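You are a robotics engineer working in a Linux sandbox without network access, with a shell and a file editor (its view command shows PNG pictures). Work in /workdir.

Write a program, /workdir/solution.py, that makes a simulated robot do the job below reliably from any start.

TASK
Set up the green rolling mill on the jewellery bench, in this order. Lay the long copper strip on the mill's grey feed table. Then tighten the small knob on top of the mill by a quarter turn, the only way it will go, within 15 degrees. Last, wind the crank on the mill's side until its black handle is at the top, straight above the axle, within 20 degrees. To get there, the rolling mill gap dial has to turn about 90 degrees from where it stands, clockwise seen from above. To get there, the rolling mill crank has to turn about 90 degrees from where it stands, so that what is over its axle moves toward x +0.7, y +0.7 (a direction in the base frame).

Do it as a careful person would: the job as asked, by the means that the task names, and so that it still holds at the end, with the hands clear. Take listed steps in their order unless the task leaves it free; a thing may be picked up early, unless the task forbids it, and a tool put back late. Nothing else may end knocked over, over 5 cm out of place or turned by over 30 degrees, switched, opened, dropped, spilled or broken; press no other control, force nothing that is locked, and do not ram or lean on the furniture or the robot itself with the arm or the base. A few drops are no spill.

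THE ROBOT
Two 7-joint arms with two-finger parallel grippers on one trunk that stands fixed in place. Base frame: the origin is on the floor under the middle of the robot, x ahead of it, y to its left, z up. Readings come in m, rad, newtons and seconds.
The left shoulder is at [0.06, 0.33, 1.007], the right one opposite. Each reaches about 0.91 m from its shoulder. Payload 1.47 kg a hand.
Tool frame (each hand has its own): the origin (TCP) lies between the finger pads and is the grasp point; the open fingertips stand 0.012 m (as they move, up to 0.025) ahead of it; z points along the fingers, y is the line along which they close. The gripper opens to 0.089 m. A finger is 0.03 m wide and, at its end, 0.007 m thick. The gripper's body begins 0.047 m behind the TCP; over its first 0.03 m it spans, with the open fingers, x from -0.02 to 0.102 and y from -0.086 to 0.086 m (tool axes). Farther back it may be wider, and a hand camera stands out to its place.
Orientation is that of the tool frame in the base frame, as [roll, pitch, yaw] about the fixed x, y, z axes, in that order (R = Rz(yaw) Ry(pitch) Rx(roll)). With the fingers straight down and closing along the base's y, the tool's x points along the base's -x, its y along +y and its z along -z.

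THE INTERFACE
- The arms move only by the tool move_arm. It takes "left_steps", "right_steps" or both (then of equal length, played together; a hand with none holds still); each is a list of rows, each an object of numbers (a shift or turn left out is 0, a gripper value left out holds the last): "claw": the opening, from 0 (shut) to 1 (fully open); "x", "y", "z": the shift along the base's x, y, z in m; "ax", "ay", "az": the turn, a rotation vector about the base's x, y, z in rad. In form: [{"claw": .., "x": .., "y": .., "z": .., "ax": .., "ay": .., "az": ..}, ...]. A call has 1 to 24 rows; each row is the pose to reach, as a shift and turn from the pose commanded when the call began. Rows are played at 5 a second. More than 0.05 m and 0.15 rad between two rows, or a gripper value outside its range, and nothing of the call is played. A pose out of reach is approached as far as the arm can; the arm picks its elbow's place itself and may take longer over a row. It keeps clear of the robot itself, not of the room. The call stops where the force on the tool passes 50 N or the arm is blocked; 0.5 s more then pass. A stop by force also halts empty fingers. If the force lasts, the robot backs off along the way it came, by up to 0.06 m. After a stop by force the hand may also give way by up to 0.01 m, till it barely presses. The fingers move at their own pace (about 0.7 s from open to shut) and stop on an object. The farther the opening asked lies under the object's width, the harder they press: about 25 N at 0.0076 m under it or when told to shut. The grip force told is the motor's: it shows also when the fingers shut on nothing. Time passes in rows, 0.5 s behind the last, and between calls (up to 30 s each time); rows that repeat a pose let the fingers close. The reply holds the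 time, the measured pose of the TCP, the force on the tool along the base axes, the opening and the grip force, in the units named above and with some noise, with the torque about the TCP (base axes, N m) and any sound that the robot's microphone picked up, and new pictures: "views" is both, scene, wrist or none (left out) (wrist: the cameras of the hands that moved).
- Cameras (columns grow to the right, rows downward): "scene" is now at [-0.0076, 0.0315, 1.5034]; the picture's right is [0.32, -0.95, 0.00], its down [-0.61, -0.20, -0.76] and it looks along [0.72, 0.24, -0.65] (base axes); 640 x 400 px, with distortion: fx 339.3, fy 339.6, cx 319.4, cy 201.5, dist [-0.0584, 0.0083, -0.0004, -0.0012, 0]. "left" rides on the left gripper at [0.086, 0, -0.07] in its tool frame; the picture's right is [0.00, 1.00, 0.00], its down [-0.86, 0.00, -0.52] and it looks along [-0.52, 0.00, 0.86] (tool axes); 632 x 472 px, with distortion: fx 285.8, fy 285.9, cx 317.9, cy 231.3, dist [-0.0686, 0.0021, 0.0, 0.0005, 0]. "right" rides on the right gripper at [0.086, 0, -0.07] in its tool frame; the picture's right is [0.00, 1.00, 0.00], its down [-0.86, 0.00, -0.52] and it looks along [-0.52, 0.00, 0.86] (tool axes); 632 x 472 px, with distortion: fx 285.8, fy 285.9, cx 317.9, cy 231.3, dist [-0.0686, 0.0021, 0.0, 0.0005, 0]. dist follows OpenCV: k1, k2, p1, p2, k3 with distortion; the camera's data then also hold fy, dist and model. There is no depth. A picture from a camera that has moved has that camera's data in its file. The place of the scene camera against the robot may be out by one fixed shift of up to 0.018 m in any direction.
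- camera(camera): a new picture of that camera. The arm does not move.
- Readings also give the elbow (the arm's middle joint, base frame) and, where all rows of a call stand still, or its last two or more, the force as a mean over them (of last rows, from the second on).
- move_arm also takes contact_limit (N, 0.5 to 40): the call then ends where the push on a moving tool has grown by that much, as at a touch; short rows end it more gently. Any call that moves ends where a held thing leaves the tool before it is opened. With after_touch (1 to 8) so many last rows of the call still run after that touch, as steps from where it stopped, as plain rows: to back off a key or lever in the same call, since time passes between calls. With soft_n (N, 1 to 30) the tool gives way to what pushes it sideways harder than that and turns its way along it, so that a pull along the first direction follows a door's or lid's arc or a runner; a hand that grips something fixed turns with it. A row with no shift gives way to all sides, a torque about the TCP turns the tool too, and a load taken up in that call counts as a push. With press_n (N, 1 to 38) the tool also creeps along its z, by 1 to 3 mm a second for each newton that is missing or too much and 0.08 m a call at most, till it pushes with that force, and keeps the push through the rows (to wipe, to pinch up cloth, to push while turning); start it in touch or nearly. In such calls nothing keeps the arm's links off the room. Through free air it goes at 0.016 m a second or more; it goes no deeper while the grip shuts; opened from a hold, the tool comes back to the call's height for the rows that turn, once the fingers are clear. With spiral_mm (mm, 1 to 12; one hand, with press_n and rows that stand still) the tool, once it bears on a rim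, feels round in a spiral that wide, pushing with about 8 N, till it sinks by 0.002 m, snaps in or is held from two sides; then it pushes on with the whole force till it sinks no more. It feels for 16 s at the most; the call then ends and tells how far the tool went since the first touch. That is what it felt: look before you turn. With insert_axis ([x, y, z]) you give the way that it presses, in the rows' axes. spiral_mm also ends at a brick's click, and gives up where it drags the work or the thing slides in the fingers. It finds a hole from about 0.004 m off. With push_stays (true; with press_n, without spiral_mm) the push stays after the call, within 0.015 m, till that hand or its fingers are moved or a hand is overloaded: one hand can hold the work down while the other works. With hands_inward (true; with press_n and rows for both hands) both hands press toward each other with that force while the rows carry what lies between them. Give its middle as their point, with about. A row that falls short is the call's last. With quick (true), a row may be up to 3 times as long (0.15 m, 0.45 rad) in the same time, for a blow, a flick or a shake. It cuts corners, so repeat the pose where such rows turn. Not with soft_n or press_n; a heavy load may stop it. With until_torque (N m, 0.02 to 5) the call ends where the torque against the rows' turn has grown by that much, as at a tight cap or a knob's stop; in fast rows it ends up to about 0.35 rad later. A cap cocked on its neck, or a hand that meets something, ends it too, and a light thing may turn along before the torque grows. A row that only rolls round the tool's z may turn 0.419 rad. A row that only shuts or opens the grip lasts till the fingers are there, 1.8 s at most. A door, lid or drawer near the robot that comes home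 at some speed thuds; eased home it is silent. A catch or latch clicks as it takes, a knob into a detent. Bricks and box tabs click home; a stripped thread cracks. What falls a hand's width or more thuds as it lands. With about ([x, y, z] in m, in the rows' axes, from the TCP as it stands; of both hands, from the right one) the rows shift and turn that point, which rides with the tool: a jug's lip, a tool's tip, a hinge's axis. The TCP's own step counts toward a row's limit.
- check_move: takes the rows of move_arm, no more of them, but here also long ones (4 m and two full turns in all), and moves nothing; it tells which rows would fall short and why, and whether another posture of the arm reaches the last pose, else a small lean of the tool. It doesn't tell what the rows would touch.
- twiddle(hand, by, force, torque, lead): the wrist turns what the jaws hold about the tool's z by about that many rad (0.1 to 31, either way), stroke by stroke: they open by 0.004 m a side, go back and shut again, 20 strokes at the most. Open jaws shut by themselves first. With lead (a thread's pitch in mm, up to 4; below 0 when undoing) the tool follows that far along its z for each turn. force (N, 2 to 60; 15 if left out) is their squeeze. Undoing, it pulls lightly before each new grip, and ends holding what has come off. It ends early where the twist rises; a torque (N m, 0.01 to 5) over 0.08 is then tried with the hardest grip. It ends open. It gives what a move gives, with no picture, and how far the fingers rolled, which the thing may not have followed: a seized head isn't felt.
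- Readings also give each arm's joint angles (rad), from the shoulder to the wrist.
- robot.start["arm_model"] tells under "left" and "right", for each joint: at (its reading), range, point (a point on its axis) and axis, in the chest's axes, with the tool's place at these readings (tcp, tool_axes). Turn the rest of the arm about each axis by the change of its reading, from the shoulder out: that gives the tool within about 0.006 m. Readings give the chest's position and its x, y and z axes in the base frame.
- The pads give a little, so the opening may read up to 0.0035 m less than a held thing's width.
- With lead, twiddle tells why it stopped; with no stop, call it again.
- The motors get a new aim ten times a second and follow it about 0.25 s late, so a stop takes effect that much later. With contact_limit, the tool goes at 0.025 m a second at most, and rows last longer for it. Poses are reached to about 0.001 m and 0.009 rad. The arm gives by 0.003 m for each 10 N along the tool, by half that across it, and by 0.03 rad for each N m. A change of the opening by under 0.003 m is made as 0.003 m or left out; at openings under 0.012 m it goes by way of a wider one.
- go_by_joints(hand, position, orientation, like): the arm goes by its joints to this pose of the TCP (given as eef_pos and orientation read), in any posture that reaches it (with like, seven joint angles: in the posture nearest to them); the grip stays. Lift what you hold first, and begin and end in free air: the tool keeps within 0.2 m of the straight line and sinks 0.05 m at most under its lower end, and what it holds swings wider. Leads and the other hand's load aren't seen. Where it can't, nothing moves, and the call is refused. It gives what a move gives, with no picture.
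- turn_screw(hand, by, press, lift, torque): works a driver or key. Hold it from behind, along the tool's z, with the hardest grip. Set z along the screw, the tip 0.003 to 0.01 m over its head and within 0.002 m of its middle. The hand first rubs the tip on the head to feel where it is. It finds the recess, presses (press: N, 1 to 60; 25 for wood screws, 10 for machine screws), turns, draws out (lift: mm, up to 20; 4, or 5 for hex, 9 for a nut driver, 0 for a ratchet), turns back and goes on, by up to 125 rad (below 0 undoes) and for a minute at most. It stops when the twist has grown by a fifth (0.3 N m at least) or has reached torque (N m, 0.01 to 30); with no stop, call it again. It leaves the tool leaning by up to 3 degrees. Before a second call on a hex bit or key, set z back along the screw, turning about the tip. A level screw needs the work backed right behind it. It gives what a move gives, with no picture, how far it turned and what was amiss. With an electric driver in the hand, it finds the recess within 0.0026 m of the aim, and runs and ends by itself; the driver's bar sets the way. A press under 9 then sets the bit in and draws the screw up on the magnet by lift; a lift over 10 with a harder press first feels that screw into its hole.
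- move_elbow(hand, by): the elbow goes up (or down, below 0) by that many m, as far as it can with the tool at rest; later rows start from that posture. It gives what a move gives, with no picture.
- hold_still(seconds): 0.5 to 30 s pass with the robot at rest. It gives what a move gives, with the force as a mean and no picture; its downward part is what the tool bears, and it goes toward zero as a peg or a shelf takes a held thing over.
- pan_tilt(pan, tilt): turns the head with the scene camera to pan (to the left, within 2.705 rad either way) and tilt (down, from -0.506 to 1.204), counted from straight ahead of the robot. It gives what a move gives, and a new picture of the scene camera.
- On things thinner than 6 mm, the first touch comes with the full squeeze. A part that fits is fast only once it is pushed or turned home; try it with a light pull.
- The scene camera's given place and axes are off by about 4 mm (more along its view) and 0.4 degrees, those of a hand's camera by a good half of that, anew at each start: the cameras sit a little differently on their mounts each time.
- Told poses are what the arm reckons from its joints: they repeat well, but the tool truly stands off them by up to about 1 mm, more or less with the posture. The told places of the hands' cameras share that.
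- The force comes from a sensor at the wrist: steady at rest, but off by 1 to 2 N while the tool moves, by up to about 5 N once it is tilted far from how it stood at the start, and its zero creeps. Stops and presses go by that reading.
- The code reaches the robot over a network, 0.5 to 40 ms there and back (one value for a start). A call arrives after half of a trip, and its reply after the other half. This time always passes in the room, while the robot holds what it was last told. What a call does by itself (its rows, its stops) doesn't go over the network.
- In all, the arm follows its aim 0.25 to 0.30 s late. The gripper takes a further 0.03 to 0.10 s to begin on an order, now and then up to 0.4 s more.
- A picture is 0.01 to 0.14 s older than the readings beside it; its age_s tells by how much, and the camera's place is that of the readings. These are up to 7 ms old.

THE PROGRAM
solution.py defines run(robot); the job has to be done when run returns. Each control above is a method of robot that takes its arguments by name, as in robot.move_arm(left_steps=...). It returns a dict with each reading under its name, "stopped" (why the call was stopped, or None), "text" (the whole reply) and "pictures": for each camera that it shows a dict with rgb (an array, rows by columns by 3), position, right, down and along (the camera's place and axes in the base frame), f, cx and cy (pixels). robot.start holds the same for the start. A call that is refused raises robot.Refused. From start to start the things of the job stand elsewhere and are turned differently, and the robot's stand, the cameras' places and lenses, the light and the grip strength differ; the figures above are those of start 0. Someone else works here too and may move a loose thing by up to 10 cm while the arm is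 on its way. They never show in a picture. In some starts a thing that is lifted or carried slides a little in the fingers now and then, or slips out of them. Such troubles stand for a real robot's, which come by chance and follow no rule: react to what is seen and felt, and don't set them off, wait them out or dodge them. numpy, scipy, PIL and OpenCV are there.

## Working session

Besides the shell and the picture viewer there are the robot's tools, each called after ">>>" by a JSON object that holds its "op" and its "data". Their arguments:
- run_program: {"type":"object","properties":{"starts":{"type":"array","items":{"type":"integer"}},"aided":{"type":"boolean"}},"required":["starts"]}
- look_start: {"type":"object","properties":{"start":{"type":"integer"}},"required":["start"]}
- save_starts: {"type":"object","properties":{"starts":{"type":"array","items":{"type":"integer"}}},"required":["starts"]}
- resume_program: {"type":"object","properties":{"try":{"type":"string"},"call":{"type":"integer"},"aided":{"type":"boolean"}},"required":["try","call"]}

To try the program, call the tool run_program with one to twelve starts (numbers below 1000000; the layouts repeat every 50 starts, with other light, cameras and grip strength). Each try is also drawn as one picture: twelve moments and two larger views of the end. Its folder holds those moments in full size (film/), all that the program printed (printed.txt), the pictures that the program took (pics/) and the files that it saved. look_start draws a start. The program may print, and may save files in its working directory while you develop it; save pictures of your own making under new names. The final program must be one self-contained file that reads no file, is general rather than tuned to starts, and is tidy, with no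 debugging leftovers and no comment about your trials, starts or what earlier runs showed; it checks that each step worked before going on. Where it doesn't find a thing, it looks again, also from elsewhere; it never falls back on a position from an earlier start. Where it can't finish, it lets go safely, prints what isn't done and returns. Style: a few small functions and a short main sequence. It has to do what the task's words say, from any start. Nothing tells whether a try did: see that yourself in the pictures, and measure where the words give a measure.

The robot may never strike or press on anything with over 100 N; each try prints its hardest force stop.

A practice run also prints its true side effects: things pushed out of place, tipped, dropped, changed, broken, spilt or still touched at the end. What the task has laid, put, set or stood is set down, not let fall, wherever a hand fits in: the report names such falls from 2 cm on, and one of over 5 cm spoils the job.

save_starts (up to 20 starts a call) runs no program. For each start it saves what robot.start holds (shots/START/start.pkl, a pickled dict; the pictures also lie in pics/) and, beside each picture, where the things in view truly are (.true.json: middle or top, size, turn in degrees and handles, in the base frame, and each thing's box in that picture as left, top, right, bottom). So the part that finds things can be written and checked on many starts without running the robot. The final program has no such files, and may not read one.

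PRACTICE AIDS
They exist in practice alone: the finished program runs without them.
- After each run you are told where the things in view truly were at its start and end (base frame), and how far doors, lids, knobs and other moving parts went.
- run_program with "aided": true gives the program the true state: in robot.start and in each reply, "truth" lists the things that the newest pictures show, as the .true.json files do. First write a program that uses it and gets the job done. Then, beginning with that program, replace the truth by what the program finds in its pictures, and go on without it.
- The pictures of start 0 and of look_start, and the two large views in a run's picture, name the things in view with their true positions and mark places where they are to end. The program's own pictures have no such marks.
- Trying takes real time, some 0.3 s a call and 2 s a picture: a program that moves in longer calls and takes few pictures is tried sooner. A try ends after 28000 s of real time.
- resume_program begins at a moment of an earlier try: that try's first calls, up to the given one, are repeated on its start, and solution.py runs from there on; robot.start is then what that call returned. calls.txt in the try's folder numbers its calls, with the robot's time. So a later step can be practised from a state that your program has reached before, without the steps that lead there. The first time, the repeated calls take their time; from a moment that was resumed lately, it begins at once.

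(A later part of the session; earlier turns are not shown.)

View /workdir/v/a.png

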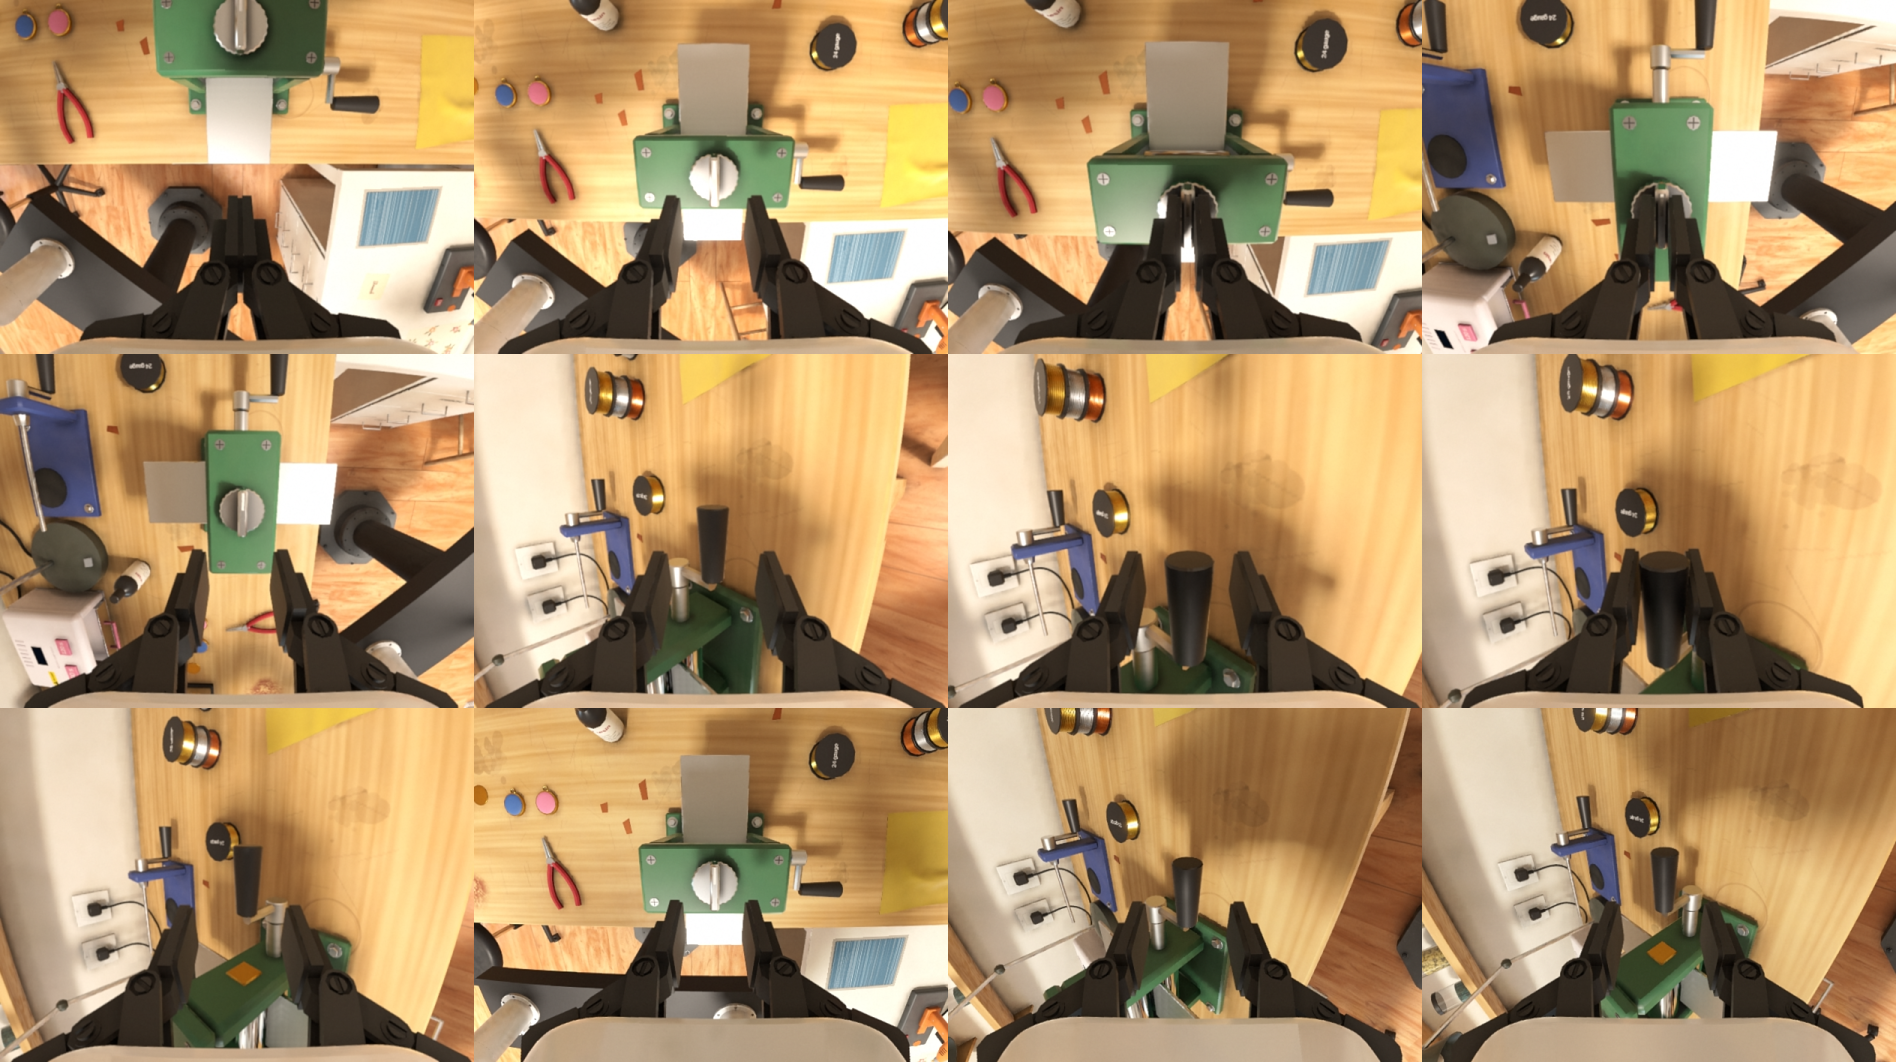

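```bash
cd /workdir && ls && cat lib0.py && cat vis0.py && cat mont.py && cat tab.py
```

```text
kin.py
lib0.py
mont.py
pics
post.py
post2.py
runs
shots
solution.py
start0
t1.py
tab.py
v
vis0.py
import numpy as np, cv2
from scipy.spatial.transform import Rotation as Rot
UP=np.array([0,0,1.])
def frame(z,y):
    z=np.array(z,float);z/=np.linalg.norm(z);y=np.array(y,float);y-=z*(y@z);y/=np.linalg.norm(y)
    return np.column_stack([np.cross(y,z),y,z])
def down(yaw):
    return Rot.from_euler('z',yaw).as_matrix()@np.diag([-1.,1,-1])
class Bot:
    def __init__(s,robot):
        s.r=robot;s.last=robot.start
    def pose(s,h):
        return np.array(s.last[h+'_eef_pos']),Rot.from_euler('xyz',s.last[h+'_orientation']).as_matrix()
    def call(s,name,**k):
        s.last=getattr(s.r,name)(**k);return s.last
    def rows(s,h,rows,**k):
        return s.call('move_arm',**{h+'_steps':rows},**k)
    def go(s,h,p=None,R=None,claw=None,step=.04,ang=.13,**k):
        p0,R0=s.pose(h)
        p=p0 if p is None else np.array(p,float);R=R0 if R is None else R
        d=p-p0;w=Rot.from_matrix(R@R0.T).as_rotvec()
        n=max(1,int(np.ceil(max(np.linalg.norm(d)/step,np.linalg.norm(w)/ang))))
        done=0
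        while done<n:
            m=min(24,n-done);rows=[]
            for i in range(1,m+1):
                r=dict(zip(['x','y','z','ax','ay','az'],map(float,np.r_[d,w]*i/n)))
                if claw is not None:r['claw']=claw
                rows.append(r)
            done+=m
            kk=dict(k)
            if done<n: kk.pop('views',None)
            r=s.rows(h,rows,**kk)
            if r['stopped']:break
        return r
    def say(s,h,tag=''):
        L=s.last
        print(tag,'t',L['time'],'pos',L[h+'_eef_pos'],'ori',L[h+'_orientation'],'F',L[h+'_wrist_force'],'T',L[h+'_wrist_torque'],'w',L[h+'_gripper_width'],L[h+'_gripper_force'],'q',L[h+'_joint angles'],'stop',L['stopped'])
def truth(robot):
    return {t['name']:t for t in robot.start['truth']}
def tr(b,name='copper strip'):
    for t in b.last.get('truth',[]):
        if t['name']==name:
            print('   TRUTH',t['centre'],t.get('yaw'),t.get('tilt'),t.get('now'));return t
def say(b,h,tag=''):
    L=b.last;print(tag,'t',L['time'],L[h+'_eef_pos'],'F',L[h+'_wrist_force'],'T',L[h+'_wrist_torque'],L[h+'_gripper_width'],L[h+'_gripper_force'],np.round(L[h+'_joint angles'],2).tolist(),(L['stopped'] or '')[:90])
def joints(b,h,p,R,like):
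    b.call('go_by_joints',hand=h,position=[float(x) for x in p],orientation=[float(x) for x in Rot.from_matrix(R).as_euler('xyz')],like=[float(x) for x in like])
def likedown(h,p,R):
    s=1 if h=='left' else -1
    phi=np.arctan2(p[1]-s*.33,p[0]-.06);psi=np.arctan2(R[1,0],R[0,0])
    return [-s*phi,0,0,1.8,0,1.3,s*((psi-phi+np.pi)%(2*np.pi)-np.pi)]
def mk(b):
    def go(h,*a,**k):
        r=b.go(h,*a,**k)
        if r['stopped'] and 'left the tool' in r['stopped']: print('LEFT TOOL');r=b.go(h,*a,**k)
        if r['stopped'] and 'as much as was asked' not in r['stopped']: say(b,h);raise SystemError(r['stopped'])
        if len(a) and a[0] is not None and not r['stopped'] and np.linalg.norm(b.pose(h)[0]-a[0])>.012: say(b,h);raise SystemError('short'+r['text'][-300:])
        return r
    return go
import numpy as np, cv2, json
def load(path):
    d=json.load(open(path.replace('.png','.json')))
    d={k:(np.array(v) if isinstance(v,list) else v) for k,v in d.items()}
    d['rgb']=cv2.imread(path)[:,:,::-1].copy()
    return d
def project(c,P):
    P=np.asarray(P,float);d=P-c['position']
    z=d@c['along'];z=np.where(z>1e-3,z,np.nan)
    x=d@c['right']/z;y=d@c['down']/z
    k1,k2,p1,p2,k3=c['dist'];r2=x*x+y*y
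    r2=np.where(r2<3.2,r2,np.nan)
    g=1+k1*r2+k2*r2**2+k3*r2**3
    xd=x*g+2*p1*x*y+p2*(r2+2*x*x);yd=y*g+p1*(r2+2*y*y)+2*p2*x*y
    return np.stack([c['f']*xd+c['cx'],c['fy']*yd+c['cy']],-1)
def ray(c,px):
    K=np.array([[c['f'],0,c['cx']],[0,c['fy'],c['cy']],[0,0,1]])
    n=cv2.undistortPointsIter(np.array(px,float).reshape(-1,1,2),K,np.array(c['dist'],float),None,None,(3,50,1e-9)).reshape(-1,2)
    return n[:,:1]*c['right']+n[:,1:]*c['down']+c['along']
def onplane(c,px,z):
    r=ray(c,px);return c['position']+r*((z-c['position'][2])/r[:,2:])
def ortho(c,o,ex,ey,nx,ny,res):
    i,j=np.meshgrid(np.arange(nx)-nx/2,np.arange(ny)-ny/2)
    P=np.array(o)+res*(i[...,None]*np.array(ex)+j[...,None]*np.array(ey))
    m=np.nan_to_num(project(c,P),nan=-10).astype(np.float32)
    return cv2.remap(c['rgb'],m[...,0],m[...,1],cv2.INTER_CUBIC)
def grid(im,res,step=.01):
    im=im.copy();ny,nx=im.shape[:2];k=step/res
    for a in range(-int(nx/2/k),int(nx/2/k)+1):
        x=int(round(nx/2+a*k));ov=im.copy();cv2.line(ov,(x,0),(x,ny),(255,0,255) if a%5 else (0,0,255),1);im=cv2.addWeighted(im,.7,ov,.3,0)
        if a%2==0:cv2.putText(im,str(int(round(a*step*1000))),(x-10,12),0,.35,(0,0,0))
    for a in range(-int(ny/2/k),int(ny/2/k)+1):
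        y=int(round(ny/2+a*k));ov=im.copy();cv2.line(ov,(0,y),(nx,y),(255,0,255) if a%5 else (0,0,255),1);im=cv2.addWeighted(im,.7,ov,.3,0)
        if a%2==0:cv2.putText(im,str(int(round(a*step*1000))),(0,y+4),0,.35,(0,0,0))
    return im
import sys,cv2,numpy as np
def mont(files,out,cols=3,scale=1.0):
    ims=[cv2.imread(f) if isinstance(f,str) else f for f in files]
    h=max(i.shape[0] for i in ims);w=max(i.shape[1] for i in ims)
    rows=(len(ims)+cols-1)//cols
    M=np.zeros((rows*h,cols*w,3),np.uint8)
    for k,i in enumerate(ims):
        M[(k//cols)*h:(k//cols)*h+i.shape[0],(k%cols)*w:(k%cols)*w+i.shape[1]]=i
    if scale!=1: M=cv2.resize(M,None,fx=scale,fy=scale,interpolation=cv2.INTER_AREA if scale<1 else cv2.INTER_CUBIC)
    cv2.imwrite(out,M)
if __name__=='__main__':
    mont(sys.argv[4:],sys.argv[1],int(sys.argv[2]),float(sys.argv[3]))
import json,pickle,glob,numpy as np
for s in range(50):
    try: d=pickle.load(open(f'shots/{s}/start.pkl','rb'))
    except: continue
    T={}
    vis={}
    for c in ['scene','left','right']:
        for t in json.load(open(f'shots/{s}/pics/000_{c}.true.json'))['things']:
            T[t['name']]=t
            if 'box' in t: vis.setdefault(t['name'],[]).append(c[0])
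    st=T.get('copper strip',{});ft=T.get('rolling mill feed table',{});dl=T.get('rolling mill gap dial',{});cr=T.get('rolling mill crank',{})
    print(s,'strip',st.get('centre'),st.get('size'),st.get('yaw'),''.join(vis.get('copper strip',[])),'| tab',ft.get('top'),ft.get('size'),ft.get('yaw'),'| dial',dl.get('pivot'),dl.get('now'),dl.get('axis'),dl.get('shut_open'),'| crank',cr.get('pivot'),cr.get('handles'),cr.get('axis'),cr.get('now'),d['head pan, tilt'],d['chest position'], list(T) if len(T)!=4 else '')
```

```bash
cd /workdir && cat solution.py | sed -n '/^def run/,$p' | head -150; ls runs; ls shots | head -50; ls shots/0 shots/0/pics
```

```text
def run(robot):
    try: main(robot)
    except SystemError as e: print('ABORT',e)
rot=lambda v:Rot.from_rotvec(v).as_matrix()
def main(robot):
    b=Bot(robot);T=truth(robot);go=mk(b);D='rolling mill gap dial';C='rolling mill crank'
    dial=np.array(T[D]['pivot']);yaw=np.radians(T['rolling mill feed table']['yaw']+90)
    W=np.array([np.cos(yaw),np.sin(yaw),0]);U=np.cross(UP,W)
    at=lambda u,w,z: np.r_[dial[:2],z]+u*U+w*W
    h='left' if dial[1]>0 else 'right'
    go('right',[.3,-.4,1.25],down(0))
    if h=='right':go('left',[.35,.3,1.25],down(0))
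    R=rot(-U*np.radians(15))@down(yaw+np.pi);p=at(0,-.12,1.12)
    joints(b,h,p,R,likedown(h,p,R));say(b,h,'over')
    go(h,claw=0,views='wrist')
    tip=at(0,0,1.0525)
    go(h,tip-.06*R[:,2],R,claw=.4,views='wrist');say(b,h,'above')
    go(h,tip-.0245*R[:,2],R,step=.01,views='wrist');say(b,h,'at')
    b.rows(h,[{'claw':0}],views='wrist');say(b,h,'grip');tr(b,D)
    for k in (1,2,3):
        Rk=rot(-UP*k*np.pi/6)@R
        go(h,tip-.0245*Rk[:,2],Rk,ang=.1,views='wrist');say(b,h,'turn');tr(b,D)
    b.rows(h,[{'claw':.4}]);go(h,tip-.08*Rk[:,2],Rk,views='wrist');tr(b,D)
    sh=np.array([.06,.33 if h=='left' else -.33,1])
    be=.45*((sh-at(-.158,0,0))@U)
    R=rot(-U*np.radians(45))@rot(-W*be)@down(yaw+np.pi/2)
    hp=lambda a:at(-.160,-.045*np.cos(a),.922+.045*np.sin(a))-.006*R[:,2]
    go(h,at(-.13,-.08,1.1),R,claw=.55);say(b,h,'via')
    go(h,hp(0)-.06*R[:,2],R,views='wrist');say(b,h,'pre')
    go(h,hp(0),R,step=.015,views='wrist');say(b,h,'at')
    b.rows(h,[{'claw':0}],views='wrist');say(b,h,'grip');tr(b,C)
    b.rows(h,[{'claw':.26}])
    for k in range(1,7):
        go(h,hp(k*np.pi/12),R,step=.006,views='wrist' if k%2==0 else 'none');say(b,h,'wind');tr(b,C)
    b.rows(h,[{'claw':.55}]);go(h,hp(np.pi/2)-.08*R[:,2],R,views='both');tr(b,C)
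    b.call('hold_still',seconds=5);go(h,views='wrist');tr(b,C)
003_start14
004_start14
005_start14
006_start14
007_start0
008_start0
008_start14
008_start5
009_start0
009_start14
010_start0
010_start14
011_start14
011_start5
0
1
10
11
12
13
14
15
16
17
18
19
2
20
21
22
23
24
25
26
27
28
29
3
30
31
32
33
34
35
4
5
6
7
8
9
shots/0:
pics
start.pkl

shots/0/pics:
000_left.json
000_left.png
000_left.true.json
000_right.json
000_right.png
000_right.true.json
000_scene.json
000_scene.png
000_scene.true.json
```

```bash
cd /workdir && python3 tab.py | cut -c1-330 | head -40; cat shots/0/pics/000_scene.true.json; cat shots/0/pics/000_scene.json; ls runs/009_start0 runs/010_start0 runs/010_start0/pics; cat t1.py | head -80
```

```text
0 strip [0.217, 0.498, 0.861] [0.016, 0.08, 0.001] -131.0 slr | tab [0.576, 0.194, 0.945] [0.076, 0.108] -45.0 | dial [0.622, 0.24, 1.04] 0.0 [0.0, 0.0, -1.0] [0.0, 210.0] | crank [0.693, 0.17, 0.922] [[0.701, 0.098, 0.922]] [-0.71, 0.71, 0.0] 90.0 [0.321, 0.703] [0.0002, 0.0002, 1.007] 
1 strip [0.23, 0.636, 0.861] [0.016, 0.08, 0.001] 4.0 slr | tab [0.576, 0.194, 0.945] [0.076, 0.108] -45.0 | dial [0.622, 0.24, 1.04] 0.0 [0.0, 0.0, -1.0] [0.0, 210.0] | crank [0.693, 0.17, 0.922] [[0.701, 0.098, 0.922]] [-0.71, 0.71, 0.0] 90.0 [0.55, 0.684] [0.0, 0.0001, 1.007] 
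2 strip [0.256, 0.523, 0.861] [0.016, 0.08, 0.001] -2.0 slr | tab [0.611, 0.229, 0.945] [0.076, 0.108] -45.0 | dial [0.658, 0.276, 1.04] 0.0 [0.0, 0.0, -1.0] [0.0, 210.0] | crank [0.728, 0.205, 0.922] [[0.736, 0.133, 0.922]] [-0.71, 0.71, 0.0] 90.0 [0.695, 0.611] [-0.0002, 0.0001, 1.007] 
3 strip [0.693, 0.124, 0.861] [0.016, 0.08, 0.001] 81.0 sl | tab [0.594, -0.27, 0.945] [0.076, 0.108] -90.0 | dial [0.66, -0.27, 1.04] 0.0 [0.0, 0.0, -1.0] [0.0, 210.0] | crank [0.66, -0.37, 0.922] [[0.615, -0.426, 0.922]] [0.0, 1.0, 0.0] 90.0 [-0.415, 0.565] [0.0001, -0.0001, 1.0071] 
4 strip [0.279, 0.426, 0.861] [0.016, 0.08, 0.001] 11.0 slr | tab [0.576, 0.194, 0.945] [0.076, 0.108] -45.0 | dial [0.622, 0.24, 1.04] 0.0 [0.0, 0.0, -1.0] [0.0, 210.0] | crank [0.693, 0.17, 0.922] [[0.701, 0.098, 0.922]] [-0.71, 0.71, 0.0] 90.0 [0.269, 0.757] [0.0001, 0.0001, 1.0071] 
5 strip [0.354, 0.679, 0.861] [0.016, 0.08, 0.001] -146.0 slr | tab [0.682, 0.229, 0.945] [0.076, 0.108] -45.0 | dial [0.728, 0.276, 1.04] 0.0 [0.0, 0.0, -1.0] [0.0, 210.0] | crank [0.799, 0.205, 0.922] [[0.807, 0.133, 0.922]] [-0.71, 0.71, 0.0] 90.0 [0.557, 0.63] [0.0, -0.0001, 1.0071] 
6 strip [0.348, 0.725, 0.861] [0.016, 0.08, 0.001] -59.0 sl | tab [0.682, 0.229, 0.945] [0.076, 0.108] -45.0 | dial [0.728, 0.276, 1.04] 0.0 [0.0, 0.0, -1.0] [0.0, 210.0] | crank [0.799, 0.205, 0.922] [[0.807, 0.134, 0.922]] [-0.71, 0.71, 0.0] 90.0 [0.546, 0.74] [0.0001, -0.0, 1.0072] 
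7 strip [0.359, 0.641, 0.861] [0.016, 0.08, 0.001] -167.0 slr | tab [0.646, 0.264, 0.945] [0.076, 0.108] -45.0 | dial [0.693, 0.311, 1.04] 0.0 [0.0, 0.0, -1.0] [0.0, 210.0] | crank [0.764, 0.24, 0.922] [[0.771, 0.169, 0.922]] [-0.71, 0.71, 0.0] 90.0 [0.325, 0.553] [0.0001, -0.0001, 1.0069] 
8 strip [0.4, 0.608, 0.861] [0.016, 0.08, 0.001] 160.0 slr | tab [0.646, 0.264, 0.945] [0.076, 0.108] -45.0 | dial [0.693, 0.311, 1.04] 0.0 [0.0, 0.0, -1.0] [0.0, 210.0] | crank [0.764, 0.24, 0.922] [[0.771, 0.169, 0.922]] [-0.71, 0.71, 0.0] 90.0 [0.482, 0.614] [0.0001, -0.0001, 1.0069] 
9 strip [0.392, 0.536, 0.861] [0.016, 0.08, 0.001] 154.0 slr | tab [0.646, 0.194, 0.945] [0.076, 0.108] -45.0 | dial [0.693, 0.24, 1.04] 0.0 [0.0, 0.0, -1.0] [0.0, 210.0] | crank [0.764, 0.17, 0.922] [[0.771, 0.098, 0.922]] [-0.71, 0.71, 0.0] 90.0 [0.398, 0.607] [-0.0, -0.0, 1.0069] 
10 strip [0.344, 0.413, 0.861] [0.016, 0.08, 0.001] 33.0 slr | tab [0.646, 0.194, 0.945] [0.076, 0.108] -45.0 | dial [0.693, 0.24, 1.04] 0.0 [0.0, 0.0, -1.0] [0.0, 210.0] | crank [0.764, 0.17, 0.922] [[0.771, 0.098, 0.922]] [-0.71, 0.71, 0.0] 90.0 [0.628, 0.618] [0.0001, 0.0, 1.007] 
11 strip [0.279, 0.638, 0.861] [0.016, 0.08, 0.001] -95.0 slr | tab [0.646, 0.264, 0.945] [0.076, 0.108] -45.0 | dial [0.693, 0.311, 1.04] 0.0 [0.0, 0.0, -1.0] [0.0, 210.0] | crank [0.764, 0.24, 0.922] [[0.771, 0.169, 0.922]] [-0.71, 0.71, 0.0] 90.0 [0.361, 0.789] [0.0001, 0.0001, 1.0071] 
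12 strip [0.546, 0.216, 0.861] [0.016, 0.08, 0.001] -106.0 slr | tab [0.544, -0.32, 0.945] [0.076, 0.108] -90.0 | dial [0.61, -0.32, 1.04] 0.0 [0.0, 0.0, -1.0] [0.0, 210.0] | crank [0.61, -0.42, 0.922] [[0.565, -0.476, 0.922]] [0.0, 1.0, 0.0] 90.0 [-0.056, 0.785] [-0.0001, 0.0, 1.0069] 
13 strip [0.301, 0.499, 0.861] [0.016, 0.08, 0.001] -164.0 slr | tab [0.611, 0.229, 0.945] [0.076, 0.108] -45.0 | dial [0.658, 0.276, 1.04] 0.0 [0.0, 0.0, -1.0] [0.0, 210.0] | crank [0.728, 0.205, 0.922] [[0.736, 0.134, 0.922]] [-0.71, 0.71, 0.0] 90.0 [0.607, 0.627] [-0.0001, 0.0001, 1.0067] 
14 strip [0.513, 0.292, 0.861] [0.016, 0.08, 0.001] 88.0 slr | tab [0.494, -0.27, 0.945] [0.076, 0.108] -90.0 | dial [0.56, -0.27, 1.04] 0.0 [0.0, 0.0, -1.0] [0.0, 210.0] | crank [0.56, -0.37, 0.922] [[0.515, -0.426, 0.922]] [0.0, 1.0, 0.0] 90.0 [0.033, 0.84] [-0.0, -0.0001, 1.0071] 
15 strip [0.286, 0.571, 0.861] [0.016, 0.08, 0.001] -178.0 slr | tab [0.646, 0.264, 0.945] [0.076, 0.108] -45.0 | dial [0.693, 0.311, 1.04] 0.0 [0.0, 0.0, -1.0] [0.0, 210.0] | crank [0.764, 0.24, 0.922] [[0.771, 0.169, 0.922]] [-0.71, 0.71, 0.0] 90.0 [0.454, 0.572] [0.0, 0.0001, 1.007] 
16 strip [0.297, 0.529, 0.861] [0.016, 0.08, 0.001] 33.0 slr | tab [0.611, 0.229, 0.945] [0.076, 0.108] -45.0 | dial [0.658, 0.276, 1.04] 0.0 [0.0, 0.0, -1.0] [0.0, 210.0] | crank [0.728, 0.205, 0.922] [[0.736, 0.133, 0.922]] [-0.71, 0.71, 0.0] 90.0 [0.339, 0.62] [-0.0002, 0.0, 1.0071] 
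17 strip [0.605, 0.113, 0.861] [0.016, 0.08, 0.001] -85.0 slr | tab [0.544, -0.32, 0.945] [0.076, 0.108] -90.0 | dial [0.61, -0.32, 1.04] 0.0 [0.0, 0.0, -1.0] [0.0, 210.0] | crank [0.61, -0.42, 0.922] [[0.565, -0.476, 0.922]] [0.0, 1.0, 0.0] 90.0 [-0.546, 0.859] [0.0, 0.0002, 1.0071] 
18 strip [0.414, 0.542, 0.861] [0.016, 0.08, 0.001] -139.0 slr | tab [0.646, 0.194, 0.945] [0.076, 0.108] -45.0 | dial [0.693, 0.24, 1.04] 0.0 [0.0, 0.0, -1.0] [0.0, 210.0] | crank [0.764, 0.17, 0.922] [[0.771, 0.098, 0.922]] [-0.71, 0.71, 0.0] 90.0 [0.438, 0.541] [-0.0002, -0.0001, 1.0068] 
19 strip [0.291, 0.571, 0.861] [0.016, 0.08, 0.001] -29.0 slr | tab [0.576, 0.194, 0.945] [0.076, 0.108] -45.0 | dial [0.622, 0.24, 1.04] 0.0 [0.0, 0.0, -1.0] [0.0, 210.0] | crank [0.693, 0.17, 0.922] [[0.701, 0.098, 0.922]] [-0.71, 0.71, 0.0] 90.0 [0.525, 0.536] [0.0, -0.0002, 1.0071] 
20 strip [0.187, 0.535, 0.861] [0.016, 0.08, 0.001] -82.0 slr | tab [0.576, 0.194, 0.945] [0.076, 0.108] -45.0 | dial [0.622, 0.24, 1.04] 0.0 [0.0, 0.0, -1.0] [0.0, 210.0] | crank [0.693, 0.17, 0.922] [[0.701, 0.098, 0.922]] [-0.71, 0.71, 0.0] 90.0 [0.274, 0.792] [-0.0001, -0.0002, 1.0069] 
21 strip [0.26, 0.652, 0.861] [0.016, 0.08, 0.001] 130.0 sl | tab [0.611, 0.229, 0.945] [0.076, 0.108] -45.0 | dial [0.658, 0.276, 1.04] 0.0 [0.0, 0.0, -1.0] [0.0, 210.0] | crank [0.728, 0.205, 0.922] [[0.736, 0.133, 0.922]] [-0.71, 0.71, 0.0] 90.0 [0.464, 0.702] [-0.0003, -0.0001, 1.0071] 
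22 strip [0.214, 0.609, 0.861] [0.016, 0.08, 0.001] 172.0 slr | tab [0.611, 0.229, 0.945] [0.076, 0.108] -45.0 | dial [0.658, 0.276, 1.04] 0.0 [0.0, 0.0, -1.0] [0.0, 210.0] | crank [0.728, 0.205, 0.922] [[0.736, 0.133, 0.922]] [-0.71, 0.71, 0.0] 90.0 [0.744, 0.761] [0.0, 0.0001, 1.0069] 
23 strip [0.224, 0.642, 0.861] [0.016, 0.08, 0.001] 143.0 sl | tab [0.576, 0.194, 0.945] [0.076, 0.108] -45.0 | dial [0.622, 0.24, 1.04] 0.0 [0.0, 0.0, -1.0] [0.0, 210.0] | crank [0.693, 0.17, 0.922] [[0.701, 0.098, 0.922]] [-0.71, 0.71, 0.0] 90.0 [0.387, 0.654] [0.0, 0.0, 1.007] 
24 strip [0.18, 0.527, 0.861] [0.016, 0.08, 0.001] -17.0 slr | tab [0.576, 0.194, 0.945] [0.076, 0.108] -45.0 | dial [0.622, 0.24, 1.04] 0.0 [0.0, 0.0, -1.0] [0.0, 210.0] | crank [0.693, 0.17, 0.922] [[0.701, 0.098, 0.922]] [-0.71, 0.71, 0.0] 90.0 [0.752, 0.667] [0.0, -0.0001, 1.0072] 
25 strip [0.55, 0.151, 0.861] [0.016, 0.08, 0.001] 61.0 slr | tab [0.544, -0.32, 0.945] [0.076, 0.108] -90.0 | dial [0.61, -0.32, 1.04] 0.0 [0.0, 0.0, -1.0] [0.0, 210.0] | crank [0.61, -0.42, 0.922] [[0.565, -0.476, 0.922]] [0.0, 1.0, 0.0] 90.0 [-0.175, 0.583] [0.0, -0.0, 1.0069] 
26 strip [0.248, 0.565, 0.861] [0.016, 0.08, 0.001] -21.0 slr | tab [0.576, 0.194, 0.945] [0.076, 0.108] -45.0 | dial [0.622, 0.24, 1.04] 0.0 [0.0, 0.0, -1.0] [0.0, 210.0] | crank [0.693, 0.17, 0.922] [[0.701, 0.098, 0.922]] [-0.71, 0.71, 0.0] 90.0 [0.447, 0.791] [-0.0, -0.0001, 1.007] 
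27 strip [0.342, 0.545, 0.861] [0.016, 0.08, 0.001] 146.0 slr | tab [0.611, 0.229, 0.945] [0.076, 0.108] -45.0 | dial [0.658, 0.276, 1.04] 0.0 [0.0, 0.0, -1.0] [0.0, 210.0] | crank [0.728, 0.205, 0.922] [[0.736, 0.133, 0.922]] [-0.71, 0.71, 0.0] 90.0 [0.342, 0.534] [0.0, -0.0, 1.0071] 
28 strip [0.341, 0.638, 0.861] [0.016, 0.08, 0.001] 66.0 slr | tab [0.646, 0.264, 0.945] [0.076, 0.108] -45.0 | dial [0.693, 0.311, 1.04] 0.0 [0.0, 0.0, -1.0] [0.0, 210.0] | crank [0.764, 0.24, 0.922] [[0.771, 0.169, 0.922]] [-0.71, 0.71, 0.0] 90.0 [0.574, 0.513] [-0.0, 0.0001, 1.0069] 
29 strip [0.498, 0.111, 0.861] [0.016, 0.08, 0.001] -143.0 slr | tab [0.544, -0.32, 0.945] [0.076, 0.108] -90.0 | dial [0.61, -0.32, 1.04] 0.0 [0.0, 0.0, -1.0] [0.0, 210.0] | crank [0.61, -0.42, 0.922] [[0.565, -0.476, 0.922]] [0.0, 1.0, 0.0] 90.0 [-0.386, 0.616] [-0.0, -0.0002, 1.007] 
30 strip [0.288, 0.709, 0.861] [0.016, 0.08, 0.001] -96.0 sl | tab [0.646, 0.264, 0.945] [0.076, 0.108] -45.0 | dial [0.693, 0.311, 1.04] 0.0 [0.0, 0.0, -1.0] [0.0, 210.0] | crank [0.764, 0.24, 0.922] [[0.771, 0.169, 0.922]] [-0.71, 0.71, 0.0] 90.0 [0.382, 0.613] [0.0001, 0.0001, 1.007] 
31 strip [0.304, 0.621, 0.861] [0.016, 0.08, 0.001] -117.0 slr | tab [0.611, 0.229, 0.945] [0.076, 0.108] -45.0 | dial [0.658, 0.276, 1.04] 0.0 [0.0, 0.0, -1.0] [0.0, 210.0] | crank [0.728, 0.205, 0.922] [[0.736, 0.133, 0.922]] [-0.71, 0.71, 0.0] 90.0 [0.656, 0.62] [0.0001, -0.0, 1.0069] 
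32 strip [0.414, 0.619, 0.861] [0.016, 0.08, 0.001] -115.0 slr | tab [0.682, 0.229, 0.945] [0.076, 0.108] -45.0 | dial [0.728, 0.276, 1.04] 0.0 [0.0, 0.0, -1.0] [0.0, 210.0] | crank [0.799, 0.205, 0.922] [[0.807, 0.133, 0.922]] [-0.71, 0.71, 0.0] 90.0 [0.562, 0.492] [0.0002, -0.0, 1.007] 
33 strip [0.289, 0.628, 0.861] [0.016, 0.08, 0.001] 160.0 slr | tab [0.611, 0.229, 0.945] [0.076, 0.108] -45.0 | dial [0.658, 0.276, 1.04] 0.0 [0.0, 0.0, -1.0] [0.0, 210.0] | crank [0.728, 0.205, 0.922] [[0.736, 0.133, 0.922]] [-0.71, 0.71, 0.0] 90.0 [0.442, 0.681] [0.0, -0.0, 1.0069] 
34 strip [0.201, 0.602, 0.861] [0.016, 0.08, 0.001] 32.0 sl | tab [0.611, 0.229, 0.945] [0.076, 0.108] -45.0 | dial [0.658, 0.276, 1.04] 0.0 [0.0, 0.0, -1.0] [0.0, 210.0] | crank [0.728, 0.205, 0.922] [[0.736, 0.133, 0.922]] [-0.71, 0.71, 0.0] 90.0 [0.572, 0.578] [0.0, 0.0, 1.007] 
35 strip [0.339, 0.568, 0.861] [0.016, 0.08, 0.001] -111.0 slr | tab [0.611, 0.229, 0.945] [0.076, 0.108] -45.0 | dial [0.658, 0.276, 1.04] 0.0 [0.0, 0.0, -1.0] [0.0, 210.0] | crank [0.728, 0.205, 0.922] [[0.736, 0.133, 0.922]] [-0.71, 0.71, 0.0] 90.0 [0.504, 0.7] [-0.0001, 0.0001, 1.007] 
{"time_s": 0.0, "things": [{"name": "copper strip", "centre": [0.217, 0.498, 0.861], "size": [0.016, 0.08, 0.001], "yaw": -131.0, "tilt": 0, "foot_top_z": [0.86, 0.861], "box": [132, 312, 173, 337]}, {"name": "rolling mill feed table", "top": [0.576, 0.194, 0.945], "size": [0.076, 0.108], "yaw": -45.0}, {"name": "rolling mill gap dial", "centre": [0.622, 0.24, 1.047], "handles": [[0.622, 0.24, 1.054]], "moves": "turns", "axis": [0.0, 0.0, -1.0], "pivot": [0.622, 0.24, 1.04], "now": 0.0, "shut_open": [0.0, 210.0], "box": [324, 159, 340, 173]}, {"name": "rolling mill crank", "centre": [0.698, 0.121, 0.922], "handles": [[0.701, 0.098, 0.922]], "moves":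 "turns", "axis": [-0.71, 0.71, 0.0], "pivot": [0.693, 0.17, 0.922], "now": 90.0, "shut_open": [0.0, 360.0], "box": [362, 190, 400, 206]}]}{"position": [-0.0076, 0.0315, 1.5034], "right": [0.3159, -0.9488, 0.0], "down": [-0.6132, -0.2042, -0.7631], "along": [0.724, 0.2411, -0.6463], "f": 339.3, "cx": 319.4, "cy": 201.5, "fy": 339.6, "dist": [-0.0584, 0.0083, -0.0004, -0.0012, 0], "model": "radial", "age_s": 0.038}runs/009_start0:
calls.txt
film
film.png
pics
printed.txt
solution.py

runs/010_start0:
calls.txt
film
film.png
pics
printed.txt
solution.py

runs/010_start0/pics:
000_left.json
000_left.png
000_right.json
000_right.png
000_scene.json
000_scene.png
004_left.json
004_left.png
014_left.json
014_left.png
015_left.json
015_left.png
025_left.json
025_left.png
026_left.json
026_left.png
033_left.json
033_left.png
034_left.json
034_left.png
041_left.json
041_left.png
048_left.json
048_left.png
054_right.json
054_right.png
054_scene.json
054_scene.png
057_right.json
057_right.png
057_scene.json
057_scene.png
059_right.json
059_right.png
059_scene.json
059_scene.png
062_right.json
062_right.png
062_scene.json
062_scene.png
066_right.json
066_right.png
066_scene.json
066_scene.png
067_right.json
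067_right.png
067_scene.json
067_scene.png
068_right.json
068_right.png
068_scene.json
068_scene.png
from vis0 import *
from mont import mont
D='runs/003_start14/pics/'
c=load(D+'002_right.png')
ims=[]
for f,z,r,st in [('002',1.033,.0003,.01),('002',.945,.0005,.01),('001',.86,.001,.02),('003',.922,.0006,.01),('005',.86,.001,.02),('002',1.062,.00015,.005)]:
    c=load(D+f+'_right.png')
    ims.append(grid(ortho(c,[.56,-.27,z],[0,1,0],[1,0,0],620,560,r),r,st)[:,:,::-1])
mont(ims,'v/a.png',3)
```

```bash
cd /workdir && python3 mont.py v/a.png 3 1.0 shots/0/pics/000_scene.png shots/3/pics/000_scene.png shots/5/pics/000_scene.png shots/14/pics/000_scene.png shots/7/pics/000_scene.png shots/12/pics/000_scene.png shots/9/pics/000_scene.png shots/22/pics/000_scene.png shots/30/pics/000_scene.png
```

```text
(no output)
```

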